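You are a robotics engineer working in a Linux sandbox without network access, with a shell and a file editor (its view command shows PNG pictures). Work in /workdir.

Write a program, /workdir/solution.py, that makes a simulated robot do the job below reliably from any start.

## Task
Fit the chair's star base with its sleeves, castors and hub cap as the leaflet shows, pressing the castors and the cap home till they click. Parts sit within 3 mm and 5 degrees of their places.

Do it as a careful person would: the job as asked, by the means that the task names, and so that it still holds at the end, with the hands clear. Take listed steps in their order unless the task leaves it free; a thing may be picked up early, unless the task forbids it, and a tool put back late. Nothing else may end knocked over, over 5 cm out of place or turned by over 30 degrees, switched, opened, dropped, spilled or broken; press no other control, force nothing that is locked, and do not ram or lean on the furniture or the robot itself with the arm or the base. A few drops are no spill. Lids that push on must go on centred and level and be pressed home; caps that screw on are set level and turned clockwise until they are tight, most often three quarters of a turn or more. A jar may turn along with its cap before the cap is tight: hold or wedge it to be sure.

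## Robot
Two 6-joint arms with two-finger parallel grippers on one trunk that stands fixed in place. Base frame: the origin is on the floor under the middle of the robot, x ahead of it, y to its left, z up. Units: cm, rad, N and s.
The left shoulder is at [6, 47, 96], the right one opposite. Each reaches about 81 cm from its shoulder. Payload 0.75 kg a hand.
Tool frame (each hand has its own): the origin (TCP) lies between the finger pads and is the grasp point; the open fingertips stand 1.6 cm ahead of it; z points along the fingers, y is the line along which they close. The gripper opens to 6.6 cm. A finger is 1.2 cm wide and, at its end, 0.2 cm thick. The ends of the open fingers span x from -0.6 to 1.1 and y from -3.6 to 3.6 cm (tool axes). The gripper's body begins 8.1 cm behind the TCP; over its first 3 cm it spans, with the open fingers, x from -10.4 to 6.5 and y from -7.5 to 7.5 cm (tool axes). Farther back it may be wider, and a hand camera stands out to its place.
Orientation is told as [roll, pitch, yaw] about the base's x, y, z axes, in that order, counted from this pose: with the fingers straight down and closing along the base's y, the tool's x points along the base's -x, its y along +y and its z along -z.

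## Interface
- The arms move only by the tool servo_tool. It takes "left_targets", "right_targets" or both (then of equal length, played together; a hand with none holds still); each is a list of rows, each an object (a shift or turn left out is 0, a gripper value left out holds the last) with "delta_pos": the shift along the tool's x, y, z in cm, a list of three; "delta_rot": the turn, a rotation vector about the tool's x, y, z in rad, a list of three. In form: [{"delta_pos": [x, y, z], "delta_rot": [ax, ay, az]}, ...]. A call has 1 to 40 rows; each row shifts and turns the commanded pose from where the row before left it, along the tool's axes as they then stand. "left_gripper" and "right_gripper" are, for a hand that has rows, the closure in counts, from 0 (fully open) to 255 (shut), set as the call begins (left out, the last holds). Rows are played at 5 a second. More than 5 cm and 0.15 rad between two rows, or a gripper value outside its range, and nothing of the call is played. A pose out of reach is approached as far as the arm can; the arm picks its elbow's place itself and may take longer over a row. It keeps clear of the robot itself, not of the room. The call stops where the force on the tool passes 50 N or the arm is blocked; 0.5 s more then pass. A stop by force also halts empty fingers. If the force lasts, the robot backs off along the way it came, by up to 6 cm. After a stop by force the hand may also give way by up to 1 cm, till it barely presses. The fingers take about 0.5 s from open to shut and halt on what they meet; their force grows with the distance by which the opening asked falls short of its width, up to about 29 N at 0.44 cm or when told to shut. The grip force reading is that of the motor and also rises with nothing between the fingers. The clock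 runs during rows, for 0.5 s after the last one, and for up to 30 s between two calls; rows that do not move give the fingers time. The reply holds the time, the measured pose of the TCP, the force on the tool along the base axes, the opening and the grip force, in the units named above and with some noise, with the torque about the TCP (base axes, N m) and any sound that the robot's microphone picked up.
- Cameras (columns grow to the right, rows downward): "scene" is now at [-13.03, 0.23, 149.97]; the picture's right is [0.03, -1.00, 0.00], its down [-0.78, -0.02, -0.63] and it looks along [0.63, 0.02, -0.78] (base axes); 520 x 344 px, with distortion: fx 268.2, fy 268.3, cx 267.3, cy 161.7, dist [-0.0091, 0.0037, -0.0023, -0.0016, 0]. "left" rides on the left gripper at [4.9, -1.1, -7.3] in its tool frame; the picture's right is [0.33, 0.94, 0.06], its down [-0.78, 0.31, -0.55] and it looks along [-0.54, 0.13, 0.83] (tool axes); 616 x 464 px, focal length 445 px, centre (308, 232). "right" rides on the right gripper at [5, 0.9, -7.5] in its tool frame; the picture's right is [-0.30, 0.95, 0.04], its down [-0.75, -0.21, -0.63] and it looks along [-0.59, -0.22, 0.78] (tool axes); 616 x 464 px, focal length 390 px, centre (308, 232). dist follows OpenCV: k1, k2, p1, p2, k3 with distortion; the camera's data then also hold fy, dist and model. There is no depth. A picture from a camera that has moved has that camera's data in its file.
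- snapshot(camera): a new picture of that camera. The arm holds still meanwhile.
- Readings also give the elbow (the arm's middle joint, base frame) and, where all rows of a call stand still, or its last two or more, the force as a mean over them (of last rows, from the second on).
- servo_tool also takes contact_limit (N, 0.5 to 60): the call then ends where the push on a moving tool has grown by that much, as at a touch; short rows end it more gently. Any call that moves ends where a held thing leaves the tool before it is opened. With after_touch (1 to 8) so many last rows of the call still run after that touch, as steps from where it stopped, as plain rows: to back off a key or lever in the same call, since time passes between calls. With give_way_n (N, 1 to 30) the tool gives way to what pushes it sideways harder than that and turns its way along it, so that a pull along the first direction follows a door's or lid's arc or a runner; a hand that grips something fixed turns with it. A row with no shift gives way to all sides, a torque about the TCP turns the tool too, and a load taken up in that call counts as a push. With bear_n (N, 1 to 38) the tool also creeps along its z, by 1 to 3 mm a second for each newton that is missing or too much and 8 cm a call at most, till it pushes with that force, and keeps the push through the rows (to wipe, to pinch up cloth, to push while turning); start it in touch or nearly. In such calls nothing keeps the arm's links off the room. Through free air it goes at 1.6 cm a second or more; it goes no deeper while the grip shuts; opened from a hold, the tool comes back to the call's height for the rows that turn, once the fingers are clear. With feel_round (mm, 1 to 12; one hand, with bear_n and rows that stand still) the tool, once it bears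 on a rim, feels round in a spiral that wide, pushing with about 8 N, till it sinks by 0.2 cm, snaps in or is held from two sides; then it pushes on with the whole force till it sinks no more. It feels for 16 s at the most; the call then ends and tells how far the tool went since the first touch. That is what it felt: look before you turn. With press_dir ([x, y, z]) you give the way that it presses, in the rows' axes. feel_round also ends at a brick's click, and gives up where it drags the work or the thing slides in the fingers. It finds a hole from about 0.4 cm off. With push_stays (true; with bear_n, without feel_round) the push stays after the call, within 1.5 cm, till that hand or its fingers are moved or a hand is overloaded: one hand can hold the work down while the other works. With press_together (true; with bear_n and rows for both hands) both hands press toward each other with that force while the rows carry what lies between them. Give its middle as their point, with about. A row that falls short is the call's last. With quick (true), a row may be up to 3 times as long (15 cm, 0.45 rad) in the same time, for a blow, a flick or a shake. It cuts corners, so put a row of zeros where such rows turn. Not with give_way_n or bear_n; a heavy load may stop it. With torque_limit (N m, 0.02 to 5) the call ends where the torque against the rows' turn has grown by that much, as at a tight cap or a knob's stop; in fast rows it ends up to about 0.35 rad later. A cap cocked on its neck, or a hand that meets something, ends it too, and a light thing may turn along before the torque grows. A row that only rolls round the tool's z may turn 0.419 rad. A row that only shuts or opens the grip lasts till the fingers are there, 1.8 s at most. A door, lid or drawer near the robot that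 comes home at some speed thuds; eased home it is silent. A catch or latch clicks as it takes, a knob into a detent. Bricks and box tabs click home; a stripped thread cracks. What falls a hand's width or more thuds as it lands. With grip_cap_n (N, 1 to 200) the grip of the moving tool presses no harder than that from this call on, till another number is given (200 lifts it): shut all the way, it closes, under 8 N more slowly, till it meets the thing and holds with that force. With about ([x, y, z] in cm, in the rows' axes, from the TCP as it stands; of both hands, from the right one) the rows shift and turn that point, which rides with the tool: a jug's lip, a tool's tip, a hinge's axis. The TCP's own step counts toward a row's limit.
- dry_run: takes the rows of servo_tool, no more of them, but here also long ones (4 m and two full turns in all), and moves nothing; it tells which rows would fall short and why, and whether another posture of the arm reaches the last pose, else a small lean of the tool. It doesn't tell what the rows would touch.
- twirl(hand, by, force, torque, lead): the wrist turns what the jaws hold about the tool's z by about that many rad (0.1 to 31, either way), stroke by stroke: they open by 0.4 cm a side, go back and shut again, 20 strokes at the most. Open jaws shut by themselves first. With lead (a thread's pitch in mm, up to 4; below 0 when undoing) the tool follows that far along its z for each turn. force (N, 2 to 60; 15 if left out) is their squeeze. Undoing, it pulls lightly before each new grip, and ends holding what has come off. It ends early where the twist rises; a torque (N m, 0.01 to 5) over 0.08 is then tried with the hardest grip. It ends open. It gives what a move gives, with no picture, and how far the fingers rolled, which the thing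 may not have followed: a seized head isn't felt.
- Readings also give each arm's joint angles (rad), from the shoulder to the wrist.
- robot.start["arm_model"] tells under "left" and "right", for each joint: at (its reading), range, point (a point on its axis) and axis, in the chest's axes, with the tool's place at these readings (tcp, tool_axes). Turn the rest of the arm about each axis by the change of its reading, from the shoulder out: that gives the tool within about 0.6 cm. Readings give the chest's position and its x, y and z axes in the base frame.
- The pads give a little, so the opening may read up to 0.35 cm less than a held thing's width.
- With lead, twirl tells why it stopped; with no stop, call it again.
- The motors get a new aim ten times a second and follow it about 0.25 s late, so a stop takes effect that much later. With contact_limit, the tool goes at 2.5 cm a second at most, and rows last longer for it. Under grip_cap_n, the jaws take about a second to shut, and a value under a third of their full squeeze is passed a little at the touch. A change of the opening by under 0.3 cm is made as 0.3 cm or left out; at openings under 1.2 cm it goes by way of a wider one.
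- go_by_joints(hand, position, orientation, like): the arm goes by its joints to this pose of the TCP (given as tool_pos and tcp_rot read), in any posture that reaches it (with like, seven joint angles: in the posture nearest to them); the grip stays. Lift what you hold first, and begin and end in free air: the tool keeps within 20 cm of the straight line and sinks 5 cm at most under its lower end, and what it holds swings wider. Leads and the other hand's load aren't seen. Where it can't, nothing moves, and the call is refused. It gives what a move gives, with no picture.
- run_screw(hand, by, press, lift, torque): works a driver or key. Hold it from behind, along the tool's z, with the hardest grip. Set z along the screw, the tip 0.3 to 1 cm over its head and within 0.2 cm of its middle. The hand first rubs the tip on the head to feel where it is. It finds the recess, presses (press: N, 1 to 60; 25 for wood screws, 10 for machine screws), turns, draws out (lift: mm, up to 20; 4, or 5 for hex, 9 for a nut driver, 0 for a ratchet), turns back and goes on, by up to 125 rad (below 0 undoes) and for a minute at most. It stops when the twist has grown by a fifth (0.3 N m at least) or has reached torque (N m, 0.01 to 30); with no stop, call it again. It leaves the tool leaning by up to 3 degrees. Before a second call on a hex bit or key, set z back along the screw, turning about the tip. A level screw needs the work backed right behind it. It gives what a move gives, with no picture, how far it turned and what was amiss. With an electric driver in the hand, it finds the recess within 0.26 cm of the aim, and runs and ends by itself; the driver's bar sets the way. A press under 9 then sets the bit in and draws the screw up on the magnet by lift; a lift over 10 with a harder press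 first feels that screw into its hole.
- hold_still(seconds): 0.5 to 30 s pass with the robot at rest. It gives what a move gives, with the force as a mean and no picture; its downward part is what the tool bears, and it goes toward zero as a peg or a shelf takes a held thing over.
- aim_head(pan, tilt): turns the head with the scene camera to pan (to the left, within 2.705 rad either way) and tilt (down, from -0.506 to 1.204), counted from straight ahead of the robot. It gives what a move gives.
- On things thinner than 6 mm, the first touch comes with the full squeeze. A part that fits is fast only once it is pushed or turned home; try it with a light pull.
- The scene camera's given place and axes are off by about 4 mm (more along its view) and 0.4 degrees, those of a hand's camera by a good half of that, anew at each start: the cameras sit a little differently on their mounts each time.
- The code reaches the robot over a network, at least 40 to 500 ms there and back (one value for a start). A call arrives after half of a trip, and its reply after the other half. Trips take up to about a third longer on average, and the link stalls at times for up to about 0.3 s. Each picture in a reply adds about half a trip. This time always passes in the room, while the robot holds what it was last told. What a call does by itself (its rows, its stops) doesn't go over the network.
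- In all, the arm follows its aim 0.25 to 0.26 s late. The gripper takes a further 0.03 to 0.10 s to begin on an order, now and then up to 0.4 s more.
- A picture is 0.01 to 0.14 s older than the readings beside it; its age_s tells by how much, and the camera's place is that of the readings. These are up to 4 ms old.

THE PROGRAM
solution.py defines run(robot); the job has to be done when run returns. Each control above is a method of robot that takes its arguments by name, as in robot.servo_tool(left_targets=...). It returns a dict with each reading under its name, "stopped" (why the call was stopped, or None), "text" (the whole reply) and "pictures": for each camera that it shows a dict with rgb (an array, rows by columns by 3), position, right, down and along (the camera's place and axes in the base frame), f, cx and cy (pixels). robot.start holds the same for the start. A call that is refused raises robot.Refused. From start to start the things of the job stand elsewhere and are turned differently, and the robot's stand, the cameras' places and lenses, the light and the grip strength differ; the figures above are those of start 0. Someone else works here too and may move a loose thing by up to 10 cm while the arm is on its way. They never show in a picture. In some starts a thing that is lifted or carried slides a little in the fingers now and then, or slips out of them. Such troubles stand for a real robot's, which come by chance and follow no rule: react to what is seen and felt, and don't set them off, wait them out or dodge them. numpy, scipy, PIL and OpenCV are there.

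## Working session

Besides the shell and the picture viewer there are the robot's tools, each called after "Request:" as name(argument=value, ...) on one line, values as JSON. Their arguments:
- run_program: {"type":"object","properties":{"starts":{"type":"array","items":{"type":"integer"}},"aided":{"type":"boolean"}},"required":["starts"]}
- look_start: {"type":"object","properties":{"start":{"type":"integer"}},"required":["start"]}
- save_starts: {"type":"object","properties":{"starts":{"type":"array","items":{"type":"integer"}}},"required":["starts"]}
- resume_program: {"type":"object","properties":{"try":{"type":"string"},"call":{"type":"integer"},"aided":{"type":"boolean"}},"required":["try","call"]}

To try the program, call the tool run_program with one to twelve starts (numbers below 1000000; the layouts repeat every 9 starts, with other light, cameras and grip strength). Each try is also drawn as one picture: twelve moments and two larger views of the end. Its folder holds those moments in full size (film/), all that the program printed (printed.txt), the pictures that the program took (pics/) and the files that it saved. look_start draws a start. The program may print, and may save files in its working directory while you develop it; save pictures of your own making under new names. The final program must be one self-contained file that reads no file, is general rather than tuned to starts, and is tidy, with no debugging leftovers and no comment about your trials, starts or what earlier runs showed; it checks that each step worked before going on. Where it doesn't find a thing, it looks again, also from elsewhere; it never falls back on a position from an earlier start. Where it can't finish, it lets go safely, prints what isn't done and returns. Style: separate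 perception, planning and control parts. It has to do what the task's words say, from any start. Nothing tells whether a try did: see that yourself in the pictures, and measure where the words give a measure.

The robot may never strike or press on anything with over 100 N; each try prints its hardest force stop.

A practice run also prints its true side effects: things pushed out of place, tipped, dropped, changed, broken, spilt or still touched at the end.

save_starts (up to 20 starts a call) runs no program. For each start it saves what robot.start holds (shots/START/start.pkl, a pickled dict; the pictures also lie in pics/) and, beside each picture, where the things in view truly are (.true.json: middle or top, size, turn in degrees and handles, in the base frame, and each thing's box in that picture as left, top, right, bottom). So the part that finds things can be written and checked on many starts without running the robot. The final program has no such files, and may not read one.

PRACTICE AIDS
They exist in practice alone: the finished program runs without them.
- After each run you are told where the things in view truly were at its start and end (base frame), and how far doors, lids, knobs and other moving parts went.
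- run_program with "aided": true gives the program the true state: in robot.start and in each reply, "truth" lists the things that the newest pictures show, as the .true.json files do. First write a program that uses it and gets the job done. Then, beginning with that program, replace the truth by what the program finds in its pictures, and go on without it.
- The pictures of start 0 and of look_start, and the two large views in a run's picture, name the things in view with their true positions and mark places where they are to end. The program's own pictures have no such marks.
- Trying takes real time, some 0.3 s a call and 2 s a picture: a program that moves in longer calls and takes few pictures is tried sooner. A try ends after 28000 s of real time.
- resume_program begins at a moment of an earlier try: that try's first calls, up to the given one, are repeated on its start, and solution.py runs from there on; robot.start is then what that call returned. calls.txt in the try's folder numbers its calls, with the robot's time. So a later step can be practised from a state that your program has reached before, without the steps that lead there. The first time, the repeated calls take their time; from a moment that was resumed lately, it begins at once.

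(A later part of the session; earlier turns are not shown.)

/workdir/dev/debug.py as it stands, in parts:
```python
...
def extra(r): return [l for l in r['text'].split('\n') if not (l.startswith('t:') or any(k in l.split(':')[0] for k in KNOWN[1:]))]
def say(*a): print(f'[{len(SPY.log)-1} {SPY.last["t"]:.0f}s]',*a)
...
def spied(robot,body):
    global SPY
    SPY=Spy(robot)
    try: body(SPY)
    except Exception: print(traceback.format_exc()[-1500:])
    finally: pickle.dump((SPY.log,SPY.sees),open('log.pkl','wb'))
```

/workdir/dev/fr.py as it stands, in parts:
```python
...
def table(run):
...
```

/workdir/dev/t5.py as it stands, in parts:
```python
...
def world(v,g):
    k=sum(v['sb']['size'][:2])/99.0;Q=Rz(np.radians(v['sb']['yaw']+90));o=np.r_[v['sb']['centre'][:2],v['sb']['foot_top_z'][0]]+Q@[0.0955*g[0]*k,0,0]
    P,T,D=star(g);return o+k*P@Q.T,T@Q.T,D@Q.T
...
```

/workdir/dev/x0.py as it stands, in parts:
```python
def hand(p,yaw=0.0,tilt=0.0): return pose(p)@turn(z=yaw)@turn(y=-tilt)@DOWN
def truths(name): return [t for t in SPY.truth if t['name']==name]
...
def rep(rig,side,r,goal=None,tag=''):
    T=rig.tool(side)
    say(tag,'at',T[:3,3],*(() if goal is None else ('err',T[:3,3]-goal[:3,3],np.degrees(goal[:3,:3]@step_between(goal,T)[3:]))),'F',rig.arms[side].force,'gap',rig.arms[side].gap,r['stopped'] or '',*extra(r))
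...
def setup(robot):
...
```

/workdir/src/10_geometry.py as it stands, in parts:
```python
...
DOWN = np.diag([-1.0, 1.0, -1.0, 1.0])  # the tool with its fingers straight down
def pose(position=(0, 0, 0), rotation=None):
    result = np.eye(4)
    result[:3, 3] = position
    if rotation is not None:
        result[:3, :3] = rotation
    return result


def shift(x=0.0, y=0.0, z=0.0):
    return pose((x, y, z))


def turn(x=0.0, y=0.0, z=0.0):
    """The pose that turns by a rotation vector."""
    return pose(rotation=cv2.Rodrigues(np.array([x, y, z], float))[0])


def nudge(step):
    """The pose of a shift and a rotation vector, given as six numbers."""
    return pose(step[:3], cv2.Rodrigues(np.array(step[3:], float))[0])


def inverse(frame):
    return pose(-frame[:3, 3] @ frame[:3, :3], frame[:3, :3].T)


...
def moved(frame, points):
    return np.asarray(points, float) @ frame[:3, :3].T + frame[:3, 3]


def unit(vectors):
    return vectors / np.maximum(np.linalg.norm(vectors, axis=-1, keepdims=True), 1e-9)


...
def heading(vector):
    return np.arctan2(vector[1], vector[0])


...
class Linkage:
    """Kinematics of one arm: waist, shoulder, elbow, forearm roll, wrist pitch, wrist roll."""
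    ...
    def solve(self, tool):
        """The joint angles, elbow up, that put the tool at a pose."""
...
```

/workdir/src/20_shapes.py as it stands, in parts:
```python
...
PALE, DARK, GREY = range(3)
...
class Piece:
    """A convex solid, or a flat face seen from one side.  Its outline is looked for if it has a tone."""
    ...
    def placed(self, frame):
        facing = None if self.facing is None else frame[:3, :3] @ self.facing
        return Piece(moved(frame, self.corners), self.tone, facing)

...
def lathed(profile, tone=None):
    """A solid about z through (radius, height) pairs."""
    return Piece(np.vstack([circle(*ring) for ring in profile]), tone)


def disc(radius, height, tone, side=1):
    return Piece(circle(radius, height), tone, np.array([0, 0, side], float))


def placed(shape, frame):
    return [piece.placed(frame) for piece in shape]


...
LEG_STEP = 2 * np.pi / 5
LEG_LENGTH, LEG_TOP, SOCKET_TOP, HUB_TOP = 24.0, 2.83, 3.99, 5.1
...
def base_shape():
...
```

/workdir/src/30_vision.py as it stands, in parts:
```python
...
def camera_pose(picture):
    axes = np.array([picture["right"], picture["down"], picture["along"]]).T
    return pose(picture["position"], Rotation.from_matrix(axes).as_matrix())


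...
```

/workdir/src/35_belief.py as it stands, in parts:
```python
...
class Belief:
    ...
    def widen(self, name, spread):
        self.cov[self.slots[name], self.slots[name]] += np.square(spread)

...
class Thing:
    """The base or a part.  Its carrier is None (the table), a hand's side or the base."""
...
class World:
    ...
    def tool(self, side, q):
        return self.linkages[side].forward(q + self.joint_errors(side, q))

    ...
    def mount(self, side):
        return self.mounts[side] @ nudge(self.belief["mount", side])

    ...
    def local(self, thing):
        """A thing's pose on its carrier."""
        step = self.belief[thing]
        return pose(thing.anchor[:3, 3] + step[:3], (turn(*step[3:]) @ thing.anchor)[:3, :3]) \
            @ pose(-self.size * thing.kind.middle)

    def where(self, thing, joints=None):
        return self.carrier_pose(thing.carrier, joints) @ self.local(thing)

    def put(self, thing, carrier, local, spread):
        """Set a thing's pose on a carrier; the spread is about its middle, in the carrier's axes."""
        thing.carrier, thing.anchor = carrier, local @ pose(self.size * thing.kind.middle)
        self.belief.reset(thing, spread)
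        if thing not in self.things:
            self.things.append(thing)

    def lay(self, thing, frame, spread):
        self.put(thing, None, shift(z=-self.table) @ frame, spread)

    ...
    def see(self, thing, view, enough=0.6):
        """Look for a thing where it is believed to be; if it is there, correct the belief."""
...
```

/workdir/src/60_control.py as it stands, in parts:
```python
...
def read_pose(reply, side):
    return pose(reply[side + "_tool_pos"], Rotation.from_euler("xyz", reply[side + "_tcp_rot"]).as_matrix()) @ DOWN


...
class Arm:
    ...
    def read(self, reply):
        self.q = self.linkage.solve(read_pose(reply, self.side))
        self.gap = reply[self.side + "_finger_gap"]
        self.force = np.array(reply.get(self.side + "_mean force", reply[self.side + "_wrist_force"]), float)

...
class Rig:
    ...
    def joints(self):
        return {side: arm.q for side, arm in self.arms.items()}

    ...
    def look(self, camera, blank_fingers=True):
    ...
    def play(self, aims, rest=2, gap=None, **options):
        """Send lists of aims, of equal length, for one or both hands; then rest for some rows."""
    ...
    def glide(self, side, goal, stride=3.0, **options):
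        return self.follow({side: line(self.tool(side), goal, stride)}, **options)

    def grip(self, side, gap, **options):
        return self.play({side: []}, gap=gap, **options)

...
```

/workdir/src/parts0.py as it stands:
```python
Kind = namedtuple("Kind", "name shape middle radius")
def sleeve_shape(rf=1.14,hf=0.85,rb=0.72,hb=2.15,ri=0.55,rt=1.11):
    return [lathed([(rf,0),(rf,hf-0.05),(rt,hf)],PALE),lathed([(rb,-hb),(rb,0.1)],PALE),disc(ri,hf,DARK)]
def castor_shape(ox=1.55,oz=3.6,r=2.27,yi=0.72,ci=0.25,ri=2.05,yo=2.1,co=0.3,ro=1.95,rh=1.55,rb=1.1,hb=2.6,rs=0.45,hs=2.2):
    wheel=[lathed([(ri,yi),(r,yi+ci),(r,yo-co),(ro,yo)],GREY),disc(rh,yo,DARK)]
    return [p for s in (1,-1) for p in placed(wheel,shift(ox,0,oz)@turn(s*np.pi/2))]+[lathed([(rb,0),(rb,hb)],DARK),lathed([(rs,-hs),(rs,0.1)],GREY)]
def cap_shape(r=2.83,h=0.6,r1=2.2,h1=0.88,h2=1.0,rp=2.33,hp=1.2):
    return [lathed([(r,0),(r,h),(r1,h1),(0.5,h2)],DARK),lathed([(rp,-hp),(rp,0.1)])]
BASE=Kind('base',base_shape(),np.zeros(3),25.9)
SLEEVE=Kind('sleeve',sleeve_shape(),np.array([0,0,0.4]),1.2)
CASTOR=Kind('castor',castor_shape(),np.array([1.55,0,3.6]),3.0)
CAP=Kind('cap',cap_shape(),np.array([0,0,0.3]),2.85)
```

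View /workdir/tmp/m1.png

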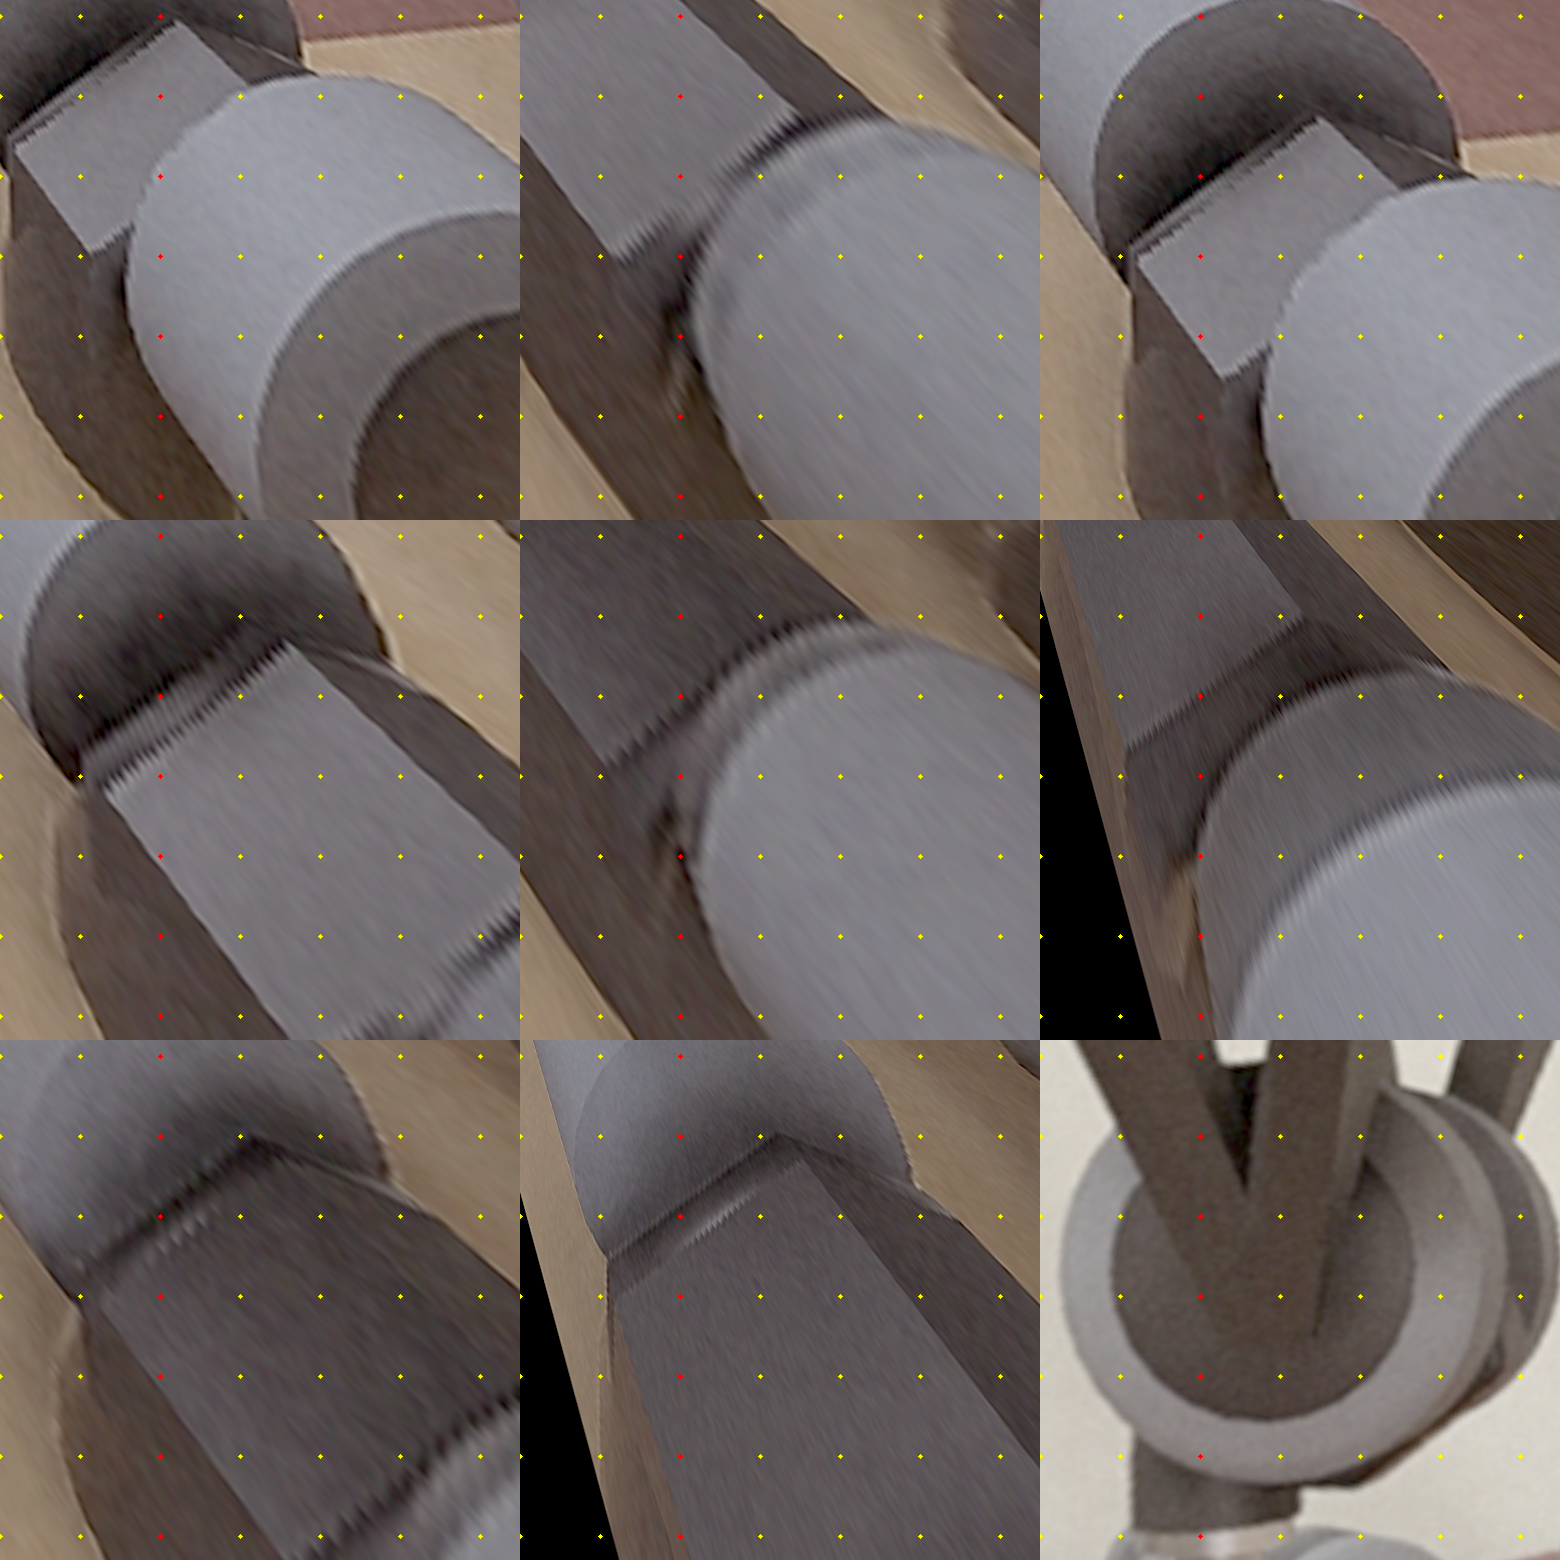

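View /workdir/tmp/m2.png

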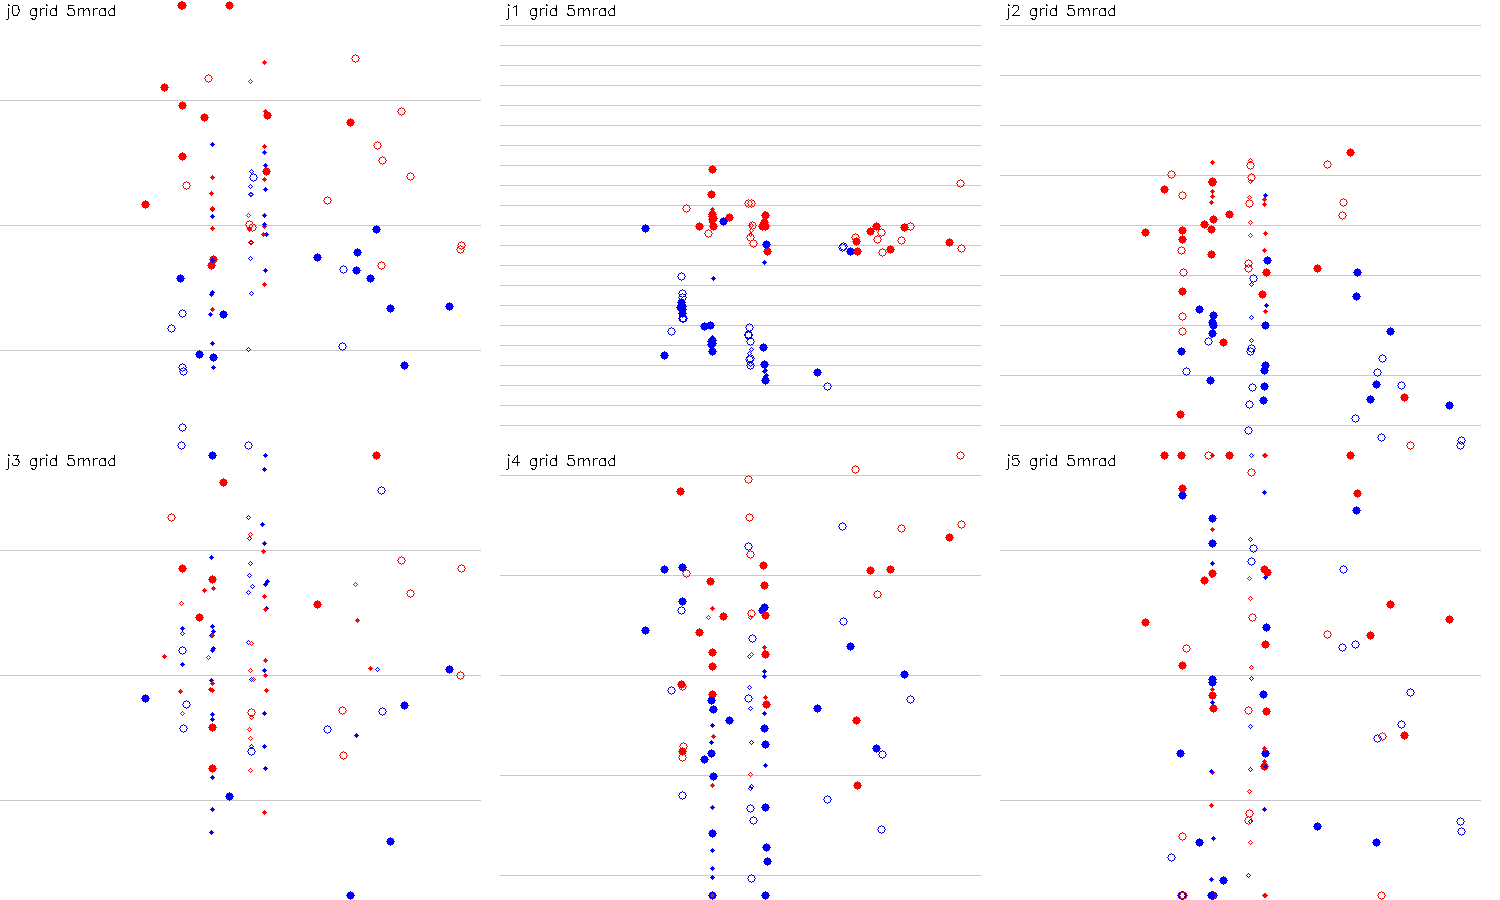

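```bash
cd /workdir; python3 - <<'E'
import sys; sys.path.insert(0,'dev')
from fr import *
A=table('runs/009_start1'); np.set_printoptions(precision=1,formatter={'float':lambda v:f'{v:6.1f}'})
for a in A[A[:,0]==1][:75]: print(np.clip(a[7:13]*1000,-99,99),a[13:19]*1000,round(a[19],2))
E
```

```text
[  99.0  -99.0   99.0   -7.8  -99.0   99.0] [   4.8  -22.0   -1.5    1.9    5.4    7.5] 0.23
[ -99.0   99.0  -99.0    6.2   99.0   99.0] [  -2.2   -1.7  -17.4    0.3    5.2    1.6] 0.46
[ -91.3   99.0   16.0  -99.0  -99.0   77.0] [  -5.6   -0.6  -17.3   -1.2    0.0   -2.4] 0.51
[ -99.0  -99.0   99.0   99.0  -99.0  -99.0] [  -1.3  -37.0   -4.3    2.8   -1.7   -6.1] 0.4
[ -83.2   99.0  -99.0  -99.0   99.0   99.0] [  -3.3   -6.0  -10.7   -6.7    5.3    2.8] 0.49
[  99.0  -99.0   99.0   -2.4  -56.7   99.0] [   2.7  -20.4   -0.5    0.4    3.7    0.4] 0.23
[ -99.0   99.0  -99.0   99.0  -99.0  -99.0] [  -0.2   -0.4  -16.0   12.2   -3.7   -6.7] 0.47
[ -35.3   99.0  -99.0  -99.0   99.0   99.0] [  -3.3   -4.3  -18.0    0.2    6.9    2.2] 0.56
[  99.0  -99.0   99.0  -99.0  -99.0   99.0] [   4.1   -6.5    7.3  -25.8    1.4   28.2] 0.44
[  99.0  -99.0   99.0   99.0   99.0  -99.0] [   9.4  -21.1   -6.7    4.3   -3.8    7.2] 0.23
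[ -62.8   99.0   99.0   -2.6  -99.0  -65.2] [  -5.3   -0.3    0.6    1.1   -1.7   -9.4] 0.27
[  99.0  -50.5   99.0  -99.0  -99.0   99.0] [   0.8   -0.9   -0.7   -1.0    2.2    2.1] 0.18
[ -99.0   99.0  -99.0   99.0   99.0  -99.0] [  -5.2   -0.4   -8.5    2.3    2.1   -6.7] 0.25
[  86.7  -99.0   99.0    6.6  -17.8   99.0] [   5.5  -32.6    3.5    0.7    5.3    8.8] 0.21
[  99.0   99.0  -99.0   -3.6  -66.1   99.0] [  -1.4    1.7  -10.1    1.7   -5.1   -1.3] 0.27
[  -5.0  -10.8    2.8    7.5    0.9  -12.6] [  -4.8  -31.7    6.3   -0.6   -5.5   -0.3] 0.27
[  -0.8    7.8    5.3   -3.1   -2.8    7.6] [  -2.8    0.6    2.2   -6.3   -3.4    4.0] 0.26
[   0.6  -10.4   -2.0   -9.0    0.6    7.3] [  -0.6  -29.2  -11.0    1.6    1.6   -5.2] 0.26
[  -2.3   10.2   -2.9   13.7    2.0  -21.5] [   3.2    2.2  -10.8   -2.1    3.3    5.3] 0.27
[   3.3   99.0   33.6  -18.4  -99.0   26.6] [  -0.1    1.3    4.2   10.3   -7.9  -13.2] 0.27
[  -1.1  -13.9    0.9   19.6   -1.1  -29.0] [   0.3  -28.8    2.8    3.8   -8.8   -0.2] 0.27
[  -0.2   10.7    0.3    0.2   -9.6    6.9] [   2.1    2.5    0.8   -6.8   -1.0   10.2] 0.27
[  -0.5   -9.4   -0.6   -6.2   10.9    6.7] [   3.9  -28.1   -1.9   -5.4    1.1    9.0] 0.27
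[   0.5    9.2   -0.3   -2.3   -3.8    4.6] [   4.3    4.0   -2.1   -4.1   -6.6    5.8] 0.27
[   2.4    2.9    0.3   -6.0   -4.1    9.7] [   1.9    1.1   -2.5    1.9   -2.5   -3.9] 0.27
[  -2.5  -99.0  -27.4   11.8   99.0  -18.3] [   0.6  -28.9   -9.7   -3.7   -1.0    6.3] 0.27
[   1.8  -99.0  -99.0   -8.4   99.0   10.8] [   0.7  -29.7  -10.8   -1.8    0.4    4.1] 0.27
[ -99.0   99.0  -99.0    0.7   99.0   99.0] [  -1.1   -6.6   -4.7    2.2   -5.5    7.3] 0.45
[  99.0  -99.0   99.0   -0.2  -99.0  -99.0] [  -1.6  -29.8   -0.5    2.1   -1.3  -11.2] 0.26
[  -2.4   99.0   99.0   -0.9  -99.0   -3.0] [  -5.3    7.6   -3.0    4.7   -3.9   -8.2] 0.26
[  -1.1   -0.8  -13.9    3.4    7.7   -6.1] [  -5.7  -13.5   -9.1    3.5   -3.1   -6.5] 0.27
[  -4.1   -0.6    7.5    2.0   -2.3   -6.6] [  -2.7  -25.5    3.3    1.6  -10.1   -1.1] 0.27
[  -0.4   -2.5    0.4   -0.8   -2.0   10.2] [   2.5  -29.1    3.0   -1.6   -9.7   -0.8] 0.27
[   4.9   -0.2    2.1   -3.6   -8.3   -8.0] [   1.3   -7.4   -0.4   -0.2   -1.8   -3.9] 0.26
[  -0.9   99.0   12.8    3.0  -99.0   -3.2] [  -1.4   14.0    4.3   -0.4  -16.1    4.5] 0.27
[   1.9   -0.5    0.2   -1.3    2.2    5.0] [  -3.4   14.5    4.1    1.0  -18.4   -0.6] 0.27
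[  -1.2  -99.0  -99.0    0.9   99.0   -0.2] [  -3.6  -25.2  -15.6   -0.6    4.7   -0.8] 0.26
[  64.6  -99.0  -99.0   -0.5   99.0   62.2] [  10.2  -19.3  -12.7   -0.5   -0.5   13.5] 0.23
[  99.0   99.0  -87.4   -2.5  -99.0   99.0] [   4.4   -6.6   -3.5    3.8   -9.3    4.1] 0.33
[  99.0   60.4   99.0  -99.0  -99.0   99.0] [  10.1    1.9    1.0   -4.9   -2.3   15.0] 0.29
[ -99.0  -46.8   22.5   99.0   35.0  -99.0] [  -3.6    0.9  -11.7    7.7    2.9   -8.2] 0.28
[  99.0  -71.2   79.9    3.8  -20.9   99.0] [   4.3  -25.5    0.1    3.4   -4.2    3.8] 0.26
[   6.4   99.0  -99.0    0.2  -29.2   11.4] [   1.8    0.6  -16.1    2.9    3.4   -3.7] 0.33
[  -1.9   -4.6   -9.1    5.0   10.8  -17.0] [  -0.4  -37.5   -8.0   -0.6   -1.5    1.9] 0.33
[  -0.9   -2.4    8.9   -6.3  -10.6   12.3] [   0.4  -35.2    2.0   -1.5   -2.7    4.2] 0.33
[  -0.8   -1.1   -0.3    1.9    8.5    5.4] [   2.9   -9.4  -11.4    3.2    1.4   -3.5] 0.33
[   2.2    4.0   -0.7   -1.0   -6.6   -7.8] [   3.1    2.9  -15.5    5.3   -0.1   -5.4] 0.33
[  -2.2   99.0    9.7    4.2  -99.0   -6.0] [   2.4   -0.5   -0.9   -0.0  -13.7    3.9] 0.33
[  -0.1   -6.2   -0.3   -1.0  -10.6    1.1] [   5.8  -38.0    2.7   -3.7   -6.6   11.9] 0.33
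[   0.8   -1.4    1.1   -2.8    3.7    4.1] [   6.5  -36.6    2.6   -2.9    1.1   11.7] 0.33
[   2.4    0.6   -0.7    0.6    2.4   11.9] [   4.5  -22.4    3.0    0.2   -1.1    1.2] 0.33
[   0.0   -0.2    0.4   -1.1   -3.2    1.0] [   1.2  -14.4    3.3    3.6   -4.5  -13.2] 0.33
[   1.3    0.4    0.6   -4.6   -2.6    3.2] [  -0.1  -14.8    2.6    8.2   -1.9  -16.4] 0.33
[  -0.7  -99.0  -10.9    8.5   99.0  -13.7] [  -0.5  -38.8  -10.1    0.6    1.0   -3.1] 0.33
[  -1.8  -99.0  -66.3    2.4   99.0   -6.8] [   0.0  -34.8  -14.5   -5.5    4.5    7.3] 0.33
[ -99.0   99.0  -99.0   -3.5   99.0  -99.0] [  -1.8   -4.2   -7.1   -2.4   -2.3    6.6] 0.45
[  99.0  -99.0   99.0   -3.1  -99.0   99.0] [   2.2   -4.9   -4.8    2.7   -8.6   -1.5] 0.33
[  -0.5   99.0   93.6   -1.0  -99.0   -0.5] [  -2.9   -0.5   -6.9    6.0    3.2   -9.5] 0.33
[  -2.9   -4.7  -15.5    5.9   17.5   -9.3] [  -1.8  -36.4  -14.1    2.6    3.0   -3.7] 0.33
[   0.7    0.7    6.6   -2.8   -8.9    7.2] [  -2.4  -25.8   -2.5    0.2    0.2   -2.9] 0.33
[  -1.6   87.9    1.1   -7.6  -89.0    3.6] [   1.4    2.5   -8.6    8.9   -3.5  -11.9] 0.33
[   0.0    0.0    0.0    0.0    0.0    0.0] [   1.4    2.5   -8.6    8.9   -3.5  -11.9] 0.33
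[   2.8  -99.0  -76.8    7.0   99.0  -12.4] [  -0.4  -30.6  -17.5    4.9    5.5   -0.8] 0.33
[ -99.0  -99.0   17.7    1.8   99.0  -99.0] [  -2.1  -20.7  -18.9   -0.7    9.2   -3.2] 0.23
```

```bash
cd /workdir; python3 - <<'E'
import sys; sys.path.insert(0,'dev')
from fr import *
np.set_printoptions(precision=1,formatter={'float':lambda v:f'{v:6.1f}'})
log=pickle.load(open('runs/009_start1/log.pkl','rb'))[0]; st=log[0][2]; s='left'; L=Linkage(st['arm_model'][s],st['chest position']); M=inverse(read_pose(st,s))@camera_pose(st['pictures'][s])
aim=None; qj0=0
for i,(n,a,r) in enumerate(log):
    if n=='go_by_joints' and a['hand']==s: aim=pose(a['position'],Rotation.from_euler('xyz',a['orientation']).as_matrix())@DOWN
    for row in a.get(s+'_targets',[]): aim=aim@nudge(np.r_[row.get('delta_pos',[0,0,0]),row.get('delta_rot',[0,0,0])])
    if 't' in r:
        q=L.solve(read_pose(r,s)); qj=np.array(r[s+'_joint angles'])[L.JOINTS]*L.signs
        if 70<i<90 or 115<i<130 or 26<i<36: print(i,n[:5],len(a.get(s+'_targets',[])),'pose-joint',(q-qj)*1000,'dq',np.clip((qj-qj0)*1000,-99,99),'aim-joint',(L.solve(aim)-qj)*1000, r[s+'_tcp_rot'])
        qj0=qj
    elif s in r['pictures'] and (70<i<90 or 115<i<130): print(i,'   cam-joint    ',(L.solve(camera_pose(r['pictures'][s])@inverse(M))-qj)*1000)
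E
```

```text
27 servo 0 pose-joint [   0.3   -0.9    0.4    0.2   -0.6    0.1] dq [   0.0    0.0    0.0    0.0    0.0    0.0] aim-joint [   2.2  -21.1   -0.2    0.6    3.0   -0.4] [-0.054, 0.005, -0.023]
29 servo 0 pose-joint [   0.2   -1.2    0.7    0.2   -0.5   -0.0] dq [   0.0    0.0    0.0    0.0    0.0    0.0] aim-joint [   2.2  -21.1   -0.2    0.6    3.0   -0.4] [-0.054, 0.005, -0.023]
31 servo 0 pose-joint [   0.2   -1.2    0.7    0.2   -0.5   -0.0] dq [   0.0    0.0    0.0    0.0    0.0    0.0] aim-joint [   2.2  -21.1   -0.2    0.6    3.0   -0.4] [-0.054, 0.005, -0.023]
33 servo 0 pose-joint [   0.2   -1.2    0.7    0.2   -0.5   -0.0] dq [   0.0    0.0    0.0    0.0    0.0    0.0] aim-joint [   2.2  -21.1   -0.2    0.6    3.0   -0.4] [-0.054, 0.005, -0.023]
34 servo 0 pose-joint [   0.2   -1.2    0.7    0.2   -0.5   -0.0] dq [   0.0    0.0    0.0    0.0    0.0    0.0] aim-joint [   2.2  -21.1   -0.2    0.6    3.0   -0.4] [-0.054, 0.005, -0.023]
35 servo 0 pose-joint [   0.2   -1.2    0.7    0.2   -0.5   -0.0] dq [   0.0    0.0    0.0    0.0    0.0    0.0] aim-joint [   2.2  -21.1   -0.2    0.6    3.0   -0.4] [-0.054, 0.005, -0.023]
71 servo 8 pose-joint [  -0.4   -0.2    0.6   -0.6   -0.6    0.5] dq [  88.0  -99.0   99.0    7.0  -17.0   99.0] aim-joint [   5.1  -32.8    4.1    0.1    4.7    9.3] [-0.037, 0.011, 0.019]
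72    cam-joint     [  -1.5   -1.3   -0.4   -0.1    1.1   -1.6]
73 servo 5 pose-joint [  -0.2    0.1    1.2   -0.2   -1.7   -0.0] dq [  99.0   99.0  -99.0   -4.0  -65.0   99.0] aim-joint [  -1.6    1.7   -8.8    1.5   -6.8   -1.4] [-0.035, 0.012, 0.021]
74 servo 3 pose-joint [  -2.1   -0.8    0.0    0.2   -0.8   -3.6] dq [  -3.0  -10.0    4.0    7.0    0.0   -9.0] aim-joint [  -6.9  -32.4    6.3   -0.4   -6.3   -3.9] [-0.033, 0.004, 0.023]
75 servo 3 pose-joint [   1.1   -1.0    0.3    0.2   -0.6   -2.0] dq [  -4.0    8.0    5.0   -3.0   -3.0    6.0] aim-joint [  -1.7   -0.4    2.6   -6.1   -3.9    2.0] [-0.031, 0.014, 0.017]
76 servo 3 pose-joint [   1.7   -1.4    0.3   -1.8    0.0    2.3] dq [   0.0  -10.0   -2.0   -7.0    0.0    3.0] aim-joint [   1.1  -30.6  -10.7   -0.3    1.6   -2.9] [-0.041, 0.005, 0.017]
77 servo 3 pose-joint [  -0.5   -0.2   -1.6    1.9    1.0   -2.2] dq [   0.0    9.0   -1.0   10.0    1.0  -17.0] aim-joint [   2.7    2.0  -12.3   -0.2    4.4    3.1] [-0.029, 0.011, 0.026]
78    cam-joint     [   0.4   -0.4   -1.8    0.2    0.7   -0.8]
79 servo 7 pose-joint [   0.7   -0.1   -1.0   -0.6    0.7    2.4] dq [   2.0   99.0   33.0  -16.0  -99.0   22.0] aim-joint [   0.6    1.2    3.3    9.7   -7.2  -10.8] [-0.028, 0.018, 0.024]
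80 servo 3 pose-joint [   1.6    0.0   -0.0    1.0   -0.4   -0.6] dq [  -2.0  -14.0    0.0   18.0    0.0  -26.0] aim-joint [   2.0  -28.8    2.8    4.9   -9.2   -0.8] [-0.024, 0.002, 0.035]
81 servo 3 pose-joint [   1.5    0.7    0.3   -0.7   -3.0   -0.7] dq [   0.0   10.0    0.0    2.0   -7.0    7.0] aim-joint [   3.6    3.2    1.1   -7.6   -4.0    9.5] [-0.023, 0.003, 0.028]
82 servo 3 pose-joint [   1.0   -1.7   -0.3    0.0    0.9   -1.1] dq [   0.0   -7.0    0.0   -7.0    7.0    7.0] aim-joint [   4.9  -29.7   -2.2   -5.4    2.0    7.9] [-0.026, 0.005, 0.026]
83 servo 3 pose-joint [   1.5    0.5   -0.6    1.7   -0.9   -0.4] dq [   0.0    7.0    0.0   -4.0   -2.0    4.0] aim-joint [   5.8    4.5   -2.7   -2.4   -7.6    5.4] [-0.025, 0.01, 0.024]
84    cam-joint     [   1.3    0.7   -1.9   -0.1    0.9   -0.2]
85 servo 4 pose-joint [  -0.1   -0.6   -0.2    2.7   -2.0   -2.7] dq [   4.0    4.0    0.0   -7.0   -3.0   12.0] aim-joint [   1.8    0.5   -2.7    4.6   -4.6   -6.6] [-0.028, 0.01, 0.022]
86    cam-joint     [   0.8   -0.9   -1.5   -0.2    0.5    0.6]
87 servo 8 pose-joint [  -0.6   -0.7    0.4    2.4   -0.5   -3.1] dq [  -2.0  -99.0  -28.0   12.0   99.0  -18.0] aim-joint [  -0.0  -29.6   -9.4   -1.3   -1.5    3.2] [-0.031, 0.005, 0.023]
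88 servo 5 pose-joint [  -0.8   -0.4   -0.7    1.1   -0.2   -1.3] dq [   2.0  -99.0  -99.0   -7.0   99.0    9.0] aim-joint [  -0.1  -30.1  -11.6   -0.7    0.2    2.8] [-0.047, 0.011, 0.007]
89    cam-joint     [  -0.3   -1.2   -1.5    0.2   -0.1   -0.5]
116 servo 5 pose-joint [  -0.5   -1.4    0.6    0.6   -1.2   -1.0] dq [   7.0   99.0  -99.0    0.0  -30.0   12.0] aim-joint [   1.3   -0.7  -15.5    3.5    2.2   -4.6] [-0.035, -0.007, 0.019]
117 servo 3 pose-joint [  -0.4   -0.0    0.5    0.6   -0.3   -1.0] dq [  -2.0   -6.0   -9.0    5.0   10.0  -17.0] aim-joint [  -0.7  -37.5   -7.5   -0.0   -1.8    0.9] [-0.032, -0.009, 0.03]
118 servo 3 pose-joint [   0.8   -1.4    0.4   -0.8    1.1    1.3] dq [  -2.0   -1.0    9.0   -5.0  -12.0   10.0] aim-joint [   1.2  -36.7    2.4   -2.3   -1.6    5.5] [-0.035, -0.014, 0.022]
119 servo 3 pose-joint [  -0.0   -2.5    2.1    1.2   -1.4   -0.3] dq [   0.0    0.0   -2.0    0.0   11.0    7.0] aim-joint [   2.9  -12.0   -9.3    4.3   -0.1   -3.7] [-0.035, -0.007, 0.014]
120 servo 3 pose-joint [  -1.8   -1.5    1.4    0.2   -2.1   -3.1] dq [   4.0    3.0    0.0    0.0   -6.0   -5.0] aim-joint [   1.3    1.5  -14.1    5.4   -2.1   -8.5] [-0.035, -0.01, 0.025]
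121    cam-joint     [  -1.9   -1.4   -0.1   -0.3   -0.1   -1.3]
122 servo 7 pose-joint [   0.0    0.9    0.2   -0.6   -1.5   -0.1] dq [  -4.0   99.0   11.0    5.0  -99.0   -9.0] aim-joint [   2.4    0.4   -0.7   -0.6  -15.2    3.8] [-0.028, 0.005, 0.03]
123 servo 3 pose-joint [  -0.0    0.7   -0.2    1.4   -0.1   -1.0] dq [   0.0   -6.0    0.0   -3.0  -12.0    2.0] aim-joint [   5.7  -37.3    2.5   -2.3   -6.7   10.8] [-0.026, -0.012, 0.03]
124 servo 3 pose-joint [   0.7   -0.7    0.9   -1.4   -1.4    0.1] dq [   0.0    0.0    0.0    0.0    5.0    3.0] aim-joint [   7.2  -37.3    3.5   -4.3   -0.3   11.7] [-0.028, -0.009, 0.029]
125 servo 3 pose-joint [  -0.8   -0.1    0.2    1.2   -1.0   -2.0] dq [   4.0    0.0    0.0   -2.0    2.0   14.0] aim-joint [   3.7  -22.5    3.2    1.4   -2.2   -0.8] [-0.028, -0.007, 0.019]
126 servo 3 pose-joint [  -0.8   -0.3    0.6    2.1   -2.2   -1.0] dq [   0.0    0.0    0.0   -2.0   -2.0    0.0] aim-joint [   0.4  -14.7    3.8    5.8   -6.7  -14.2] [-0.028, -0.01, 0.019]
127    cam-joint     [  -0.8    0.0   -0.9    0.2   -0.4    0.7]
128 servo 4 pose-joint [   0.5    0.1    1.2   -2.4   -0.8    2.2] dq [   0.0    0.0    0.0    0.0   -4.0    0.0] aim-joint [   0.4  -14.7    3.8    5.8   -2.7  -14.2] [-0.03, -0.012, 0.021]
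129    cam-joint     [  -0.7   -0.1   -0.7   -0.8    1.6   -0.1]
```

```bash
cd /workdir; python3 - <<'E'
s=open('src/20_shapes.py').read()
s=s.replace('#PARTS\n','''# A part has its origin on its axis, in the face that it rests on when it is home.
SLEEVE_TOP = 0.85
AXLE = np.array([1.5, 0.0, 3.4])


def sleeve_shape():
    return [lathed([(1.174, 0), (1.174, 0.755), (1.15, 0.78)], PALE), disc(0.553, 0.78, DARK),
            lathed([(0.7, -2.15), (0.8, -2.0), (0.8, 0.1)], PALE)]


def castor_shape():
    wheel = [lathed([(2.41, 0.9), (2.442, 0.94), (2.442, 2.02), (2.117, 2.19)], GREY), disc(1.743, 2.218, DARK)]
    profile = [(-0.9, 1.0), (-0.9, 3.2), (1.35, 4.85), (3.3, 4.05), (3.4, 2.2), (1.5, 1.0)]
    body = [Piece([(x, y, z) for x, z in profile for y in (-0.58, 0.58)], DARK),
            lathed([(1.01, 0.13), (1.01, 2.2)], DARK), lathed([(0.35, -2.3), (0.55, -2.05), (0.55, 0.2)])]
    return body + [piece for side in (1, -1) for piece in placed(wheel, pose(AXLE) @ turn(side * np.pi / 2))]


def cap_shape():
    return [lathed([(2.817, 0), (2.817, 0.97), (2.547, 1.245), (1.2, 1.418)], DARK),
            lathed([(2.225, -0.773), (2.368, -0.63), (2.368, 0.1)])]


Kind = namedtuple("Kind", "name shape middle radius foot")
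BASE = Kind("base", base_shape(), np.zeros(3), 25.9, 0.0)
SLEEVE = Kind("sleeve", sleeve_shape(), np.array([0, 0, 0.4]), 1.2, 2.15)
CASTOR = Kind("castor", castor_shape(), AXLE, 3.0, 2.3)
CAP = Kind("cap", cap_shape(), np.array([0, 0, 0.5]), 2.85, 0.773)
''')
open('src/20_shapes.py','w').write(s)
E
rm src/parts0.py
cat > dev/xb.sh <<'E'
cd /workdir/src; cat 10_geometry.py 20_shapes.py 30_vision.py 35_belief.py 60_control.py ../dev/debug.py ../dev/x0.py > ../dev/fw.py; (cat ../dev/fw.py; cd ../dev; cat $@) > ../solution.py; python3 -m py_compile ../solution.py
E
cat > dev/xp.py <<'E'
def truth_near(name,p):
    ts=truths(name)
    if not ts: return None
    t=min(ts,key=lambda t:np.linalg.norm(np.array(t['centre'])-p[:3])); return {k:v for k,v in t.items() if k not in('name','size')}
def new_part(rig,kind,t):
    w=rig.world; c=np.array(t['centre']); th=Thing(kind)
    if kind is SLEEVE: w.lay(th,pose(c+[0,0,.6]),[.3,.3,.3,.003,.003,1e-4])
    if kind is CAP: w.lay(th,pose(c+[0,0,-.35]),[.3,.3,.3,.003,.003,1e-4])
    if kind is CASTOR: w.lay(th,pose(c)@turn(z=np.radians(t['yaw']))@shift(-1.66,0,-1.69)@turn(y=.07),[.3,.3,.3,.02,.02,.05])
    return th
def grasp_for(w,th,yaw,tilt,at,pad):
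    P=w.where(th); return hand(moved(P,w.size*np.array(at)),yaw,tilt)@pose(-np.array(pad))
def aimcam(w,s,target,dist,yaw,tilt):
    H=hand([0,0,0],yaw,tilt); return pose(target-moved(H@w.mount(s),[0,0,dist]))@H
def inhand(rig,th):
    L=rig.world.local(th); W=rig.world.where(th,rig.joints()); say('  in hand',L[:3,3],'lean',np.degrees(W[:2,2]))
def pick(rig,s,th,yaw,tilt,at,pad,open_=6.6):
    w=rig.world; Y=lambda: heading(w.where(th)[:,0]) if yaw is None else yaw
    G=grasp_for(w,th,Y(),tilt,at,pad)
    rig.glide(s,shift(z=14)@G,gap=6.6); rig.glide(s,aimcam(w,s,G[:3,3],17,Y(),tilt)); see(rig,th,rig.look(s))
    G=grasp_for(w,th,Y(),tilt,at,pad); rig.glide(s,shift(z=4)@G); see(rig,th,rig.look(s))
    G=grasp_for(w,th,Y(),tilt,at,pad); r=rig.glide(s,G,1.0,gap=open_); rep(rig,s,r,G,'down'); see(rig,th,rig.look(s))
    P=w.where(th); r=rig.grip(s,0.0,rest=4); rep(rig,s,r,G,'shut')
    L=inverse(rig.tool(s))@P; L[1,3]-=moved(L,w.size*th.kind.middle)[1]
    w.put(th,s,L,[.15,.1,.1,.04,.03,.04]); 
    r=rig.glide(s,shift(z=3.5)@G,0.7); rep(rig,s,r,None,'lift'); rig.glide(s,shift(z=13)@G); see(rig,th,rig.look(s,False)); inhand(rig,th)
def tool_for(rig,th,p,yaw):
    """tool pose that has the held part upright with its origin at p; yaw of the hand"""
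    L=rig.world.local(th); up=L[:3,2]; y=unit(np.array([0,1,0])-up*up[1]); F=pose(L[:3,3],np.array([np.cross(y,up),y,up]).T)
    return pose(p)@turn(z=yaw)@inverse(F)
def tip(rig,th,seat,r=None,tag=''):
    w=rig.world; W=w.where(th,rig.joints()); s=th.carrier
    say(tag,'tip',moved(W,[0,0,-th.kind.foot*w.size])[:2]-seat[:2],'above seat %.2f'%(W[2,3]-seat[2]),'lean',np.degrees(W[:2,2]),'F',rig.arms[s].force,'gap',rig.arms[s].gap,*(() if r is None else (r['stopped'] or '',*extra(r))))
def relook(rig,s,th,base,loose=True):
    w=rig.world
    if loose: w.belief.widen(th,[.1,.05,.1,.02,.05,.02]); w.belief.widen(base,[.1,.1,0,0,0,.004])
    see(rig,th,rig.look(s,False)); see(rig,base,rig.look(s)); inhand(rig,th)
def socket(w,base,i,h=0): return moved(w.where(base)@turn(z=i*LEG_STEP),w.size*np.array([LEG_LENGTH,0,SOCKET_TOP+h]))
E
cat > dev/x2.py <<'E'
def body(robot):
    rig,w,base,T0=setup(robot); s='left'
    for i in range(8):
        q0=rig.arms[s].q; rig.play({s:[rig.arms[s].aim@shift(z=0.002*(-1)**i)]}); say('tiny',(rig.arms[s].q-q0)*1000)
    sl=new_part(rig,SLEEVE,[t for t in T0 if t['name']=='castor sleeve'][0])
    pick(rig,s,sl,0.0,0.1,(0,0,.42),(.45,0,1.1),4.0)
    yaw=-0.6; up=np.array([0,0,1.0]); ft=SLEEVE.foot*w.size
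    S=lambda: socket(w,base,0)
    rig.glide(s,tool_for(rig,sl,S()+12*up,yaw)); relook(rig,s,sl,base)
    rig.glide(s,tool_for(rig,sl,S()+5*up,yaw)); relook(rig,s,sl,base)
    for off in ((0,0),(.12,0),(0,.12),(-.12,0),(0,-.12),(.25,0),(0,.25),(-.25,0),(0,-.25),(0,0)):
        o=np.r_[off,0]; say('OFFSET',off)
        r=rig.glide(s,tool_for(rig,sl,S()+o+(ft+.6)*up,yaw),0.7); tip(rig,sl,S(),r,'hover')
        r=rig.glide(s,tool_for(rig,sl,S()+o+(ft-1.0)*up,yaw),0.25); tip(rig,sl,S(),r,'push '); rig.look(s)
        r=rig.glide(s,tool_for(rig,sl,S()+(ft+2)*up,yaw),0.7); relook(rig,s,sl,base)
    r=rig.glide(s,tool_for(rig,sl,S()+(ft+.6)*up,yaw),0.7); tip(rig,sl,S(),r,'hover')
    r=rig.glide(s,tool_for(rig,sl,S()+0.8*up,yaw),0.25); tip(rig,sl,S(),r,'push '); rig.look(s); say(truth_near('castor sleeve',S()))
    r=rig.grip(s,4.0); rep(rig,s,r); rig.look(s); say(truth_near('castor sleeve',S()),S())
    rig.glide(s,shift(z=8)@rig.tool(s)); rig.look(s); rig.glide(s,hand([28,40,102]),gap=6.6)
    w.put(sl,base,shift(LEG_LENGTH*w.size,0,SOCKET_TOP*w.size),[.02,.02,.05,.005,.005,1e-4])
    s='right'; yaw=0.7
    ca=new_part(rig,CASTOR,[t for t in T0 if t['name']=='twin castor'][0])
    pick(rig,s,ca,None,0.2,(0.5,0,3.3),(.45,0,1.0))
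    S=lambda: socket(w,base,0,SLEEVE_TOP); ft=CASTOR.foot*w.size
    rig.glide(s,tool_for(rig,ca,S()+10*up,yaw)); relook(rig,s,ca,base)
    rig.glide(s,tool_for(rig,ca,S()+5*up,yaw)); relook(rig,s,ca,base); see(rig,sl,rig.look(s))
    for off in ((0,0),(.15,0),(0,.15),(-.15,0),(0,-.15),(.3,0),(0,.3),(0,0)):
        o=np.r_[off,0]; say('OFFSET',off)
        r=rig.glide(s,tool_for(rig,ca,S()+o+(ft+.6)*up,yaw),0.7); tip(rig,ca,S(),r,'hover')
        r=rig.glide(s,tool_for(rig,ca,S()+o+(ft-1.0)*up,yaw),0.25); tip(rig,ca,S(),r,'push '); rig.look(s)
        r=rig.glide(s,tool_for(rig,ca,S()+(ft+2)*up,yaw),0.7); relook(rig,s,ca,base); see(rig,sl,rig.look(s))
    r=rig.glide(s,tool_for(rig,ca,S()+(ft+.6)*up,yaw),0.7); tip(rig,ca,S(),r,'hover')
    r=rig.glide(s,tool_for(rig,ca,S()+0*up,yaw),0.25); tip(rig,ca,S(),r,'push '); rig.look(s); say(truth_near('twin castor',S()))
    for f in (8,15,22,30,38):
        r=rig.play({s:[]},rest=10,bear_n=f,press_dir=(-rig.tool(s)[2,:3]).tolist()); relook(rig,s,ca,base); tip(rig,ca,S(),r,f'bear {f}'); say(truth_near('twin castor',S()))
        if 'click' in r['text']: print(r['text']); print({k:v for k,v in r.items() if k not in('text','truth')}); break
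    r=rig.grip(s,6.6); rep(rig,s,r); r=rig.glide(s,shift(z=8)@rig.tool(s)); rep(rig,s,r); rig.look(s); say(truth_near('twin castor',S()))
def run(robot): spied(robot,body)
E
bash dev/xb.sh xp.py x2.py
```

```text
(no output)
```

Request:
run_program(starts=[1], aided=true)

```text
start 1: the program ran to its end; ended at 175 s after 116 calls; force stops 0; side effects: the hand isn't clear of star base; picture: runs/010_start1/film.png
truly, at the start (base frame, cm): star base middle [53.3, 0.7, 76.1], turned -89.0 degrees; castor sleeve middle [30.2, 37.1, 76.3], turned -73.0 degrees; castor sleeve middle [38.7, 36.6, 76.3], turned -106.0 degrees; castor sleeve middle [42.5, 36.0, 76.3], turned -102.0 degrees; castor sleeve middle [46.5, 36.5, 76.3], turned -82.0 degrees; castor sleeve middle [53.0, 35.9, 76.3], turned -72.0 degrees; twin castor middle [35.0, -36.2, 78.2], turned 0.0 degrees; twin castor middle [35.1, -45.9, 78.2], turned 0.0 degrees; twin castor middle [45.0, -36.2, 78.2], turned 0.0 degrees; twin castor middle [45.1, -45.8, 78.2], turned 0.0 degrees; twin castor middle [55.1, -36.1, 78.2], turned 0.0 degrees; hub cap middle [38.4, 51.4, 74.6], turned 106.0 degrees
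truly, at the end (base frame, cm): star base middle [53.2, 0.7, 76.1], turned -89.0 degrees; castor sleeve middle [31.0, 0.4, 77.1], turned -107.0 degrees; twin castor middle [35.0, -36.2, 78.2], turned 0.0 degrees; twin castor middle [35.1, -45.9, 78.2], turned 0.0 degrees; twin castor middle [45.0, -36.2, 78.2], turned 0.0 degrees; twin castor middle [45.1, -45.8, 78.2], turned 0.0 degrees; twin castor middle [55.1, -36.1, 78.2], turned 0.0 degrees; hub cap middle [38.4, 51.4, 74.6], turned 106.0 degrees
at 2.83 lean [ 0.05 -0.06] F [ 0.21 -0.38  2.31] gap 2.2 
[100 154s] push  tip [ 0.01 -0.05] above seat 1.04 lean [ 0.23 -0.22] F [-1.38  2.32  2.25] gap 2.2 
[103 157s] see sleeve left True 0.91 238 [-0. -0.  0.] [0.   0.01 0.13]
[104 157s] see base left True 0.9 297 [-0.02  0.03  0.02] [ 0.01  0.05 -0.04]
[104 157s]   in hand [0.28 0.06 1.13] lean [ 0.16 -0.01]
[104 157s] OFFSET (0, 0)
[105 160s] hover tip [-0.01  0.12] above seat 2.66 lean [-0.02  0.08] F [ 0.69 -0.61  1.74] gap 2.2 
[106 162s] push  tip [0.   0.01] above seat 1.20 lean [0.05 0.07] F [-1.61  2.49  2.05] gap 2.2 
[109 165s] see sleeve left True 0.89 238 [ 0.  0. -0.] [-0.02 -0.02 -0.03]
[110 165s] see base left True 0.89 298 [-0.02 -0.01  0.  ] [-0.    0.04  0.03]
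[110 165s]   in hand [0.28 0.06 1.13] lean [-0.    0.01]
[111 168s] hover tip [-0.05  0.06] above seat 2.64 lean [0.1  0.03] F [-0.09 -0.36  1.96] gap 2.2 
[112 171s] push  tip [0.02 0.05] above seat 0.91 lean [-0.06 -0.02] F [-0.88  2.21  4.5 ] gap 2.2 
[113 171s] {'centre': [31.0, 0.3, 77.6], 'yaw': -107.0, 'tilt': 1, 'foot_top_z': [76.0, 79.2]}
[114 174s]  at [31.04  0.46 79.49] F [ 0.75 -1.3   0.75] gap 4.03 
[115 174s] {'centre': [31.0, 0.4, 77.1], 'yaw': -107.0, 'tilt': 0, 'foot_top_z': [75.5, 78.6]} [30.88  0.6  77.43]
Traceback (most recent call last):
  File "solution.py", line 772, in spied
    try: body(SPY)
         ~~~~^^^^^
  File "solution.py", line 867, in body
    rig.glide(s,shift(z=8)@rig.tool(s)); rig.look(s); rig.glide(s,hand([28,40,102]),gap=6.6)
    ~~~~~~~~~^^^^^^^^^^^^^^^^^^^^^^^^^^
  File "solution.py", line 724, in glide
    return self.follow({side: line(self.tool(side), goal, stride)}, **options)
           ~~~~~~~~~~~^^^^^^^^^^^^^^^^^^^^^^^^^^^^^^^^^^^^^^^^^^^^^^^^^^^^^^^^
  File "solution.py", line 720, in follow
    return self.play({side: self.arms[side].aims_for([self.readings_for(side, tool) for tool in path])
           ~~~~~~~~~^^^^^^^^^^^^^^^^^^^^^^^^^^^^^^^^^^^^^^^^^^^^^^^^^^^^^^^^^^^^^^^^^^^^^^^^^^^^^^^^^^
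  File "solution.py", line 710, in play
    reply = self.call("servo_tool", **options, **{side + "_targets": rows[side][first:first + 40] for side in rows})
  File "solution.py", line 681, in call
    raise Trouble(f"{control} was refused: {refusal}") from None
<run_path>.Trouble: servo_tool was refused: row 1 steps farther than a row can; nothing moved
```

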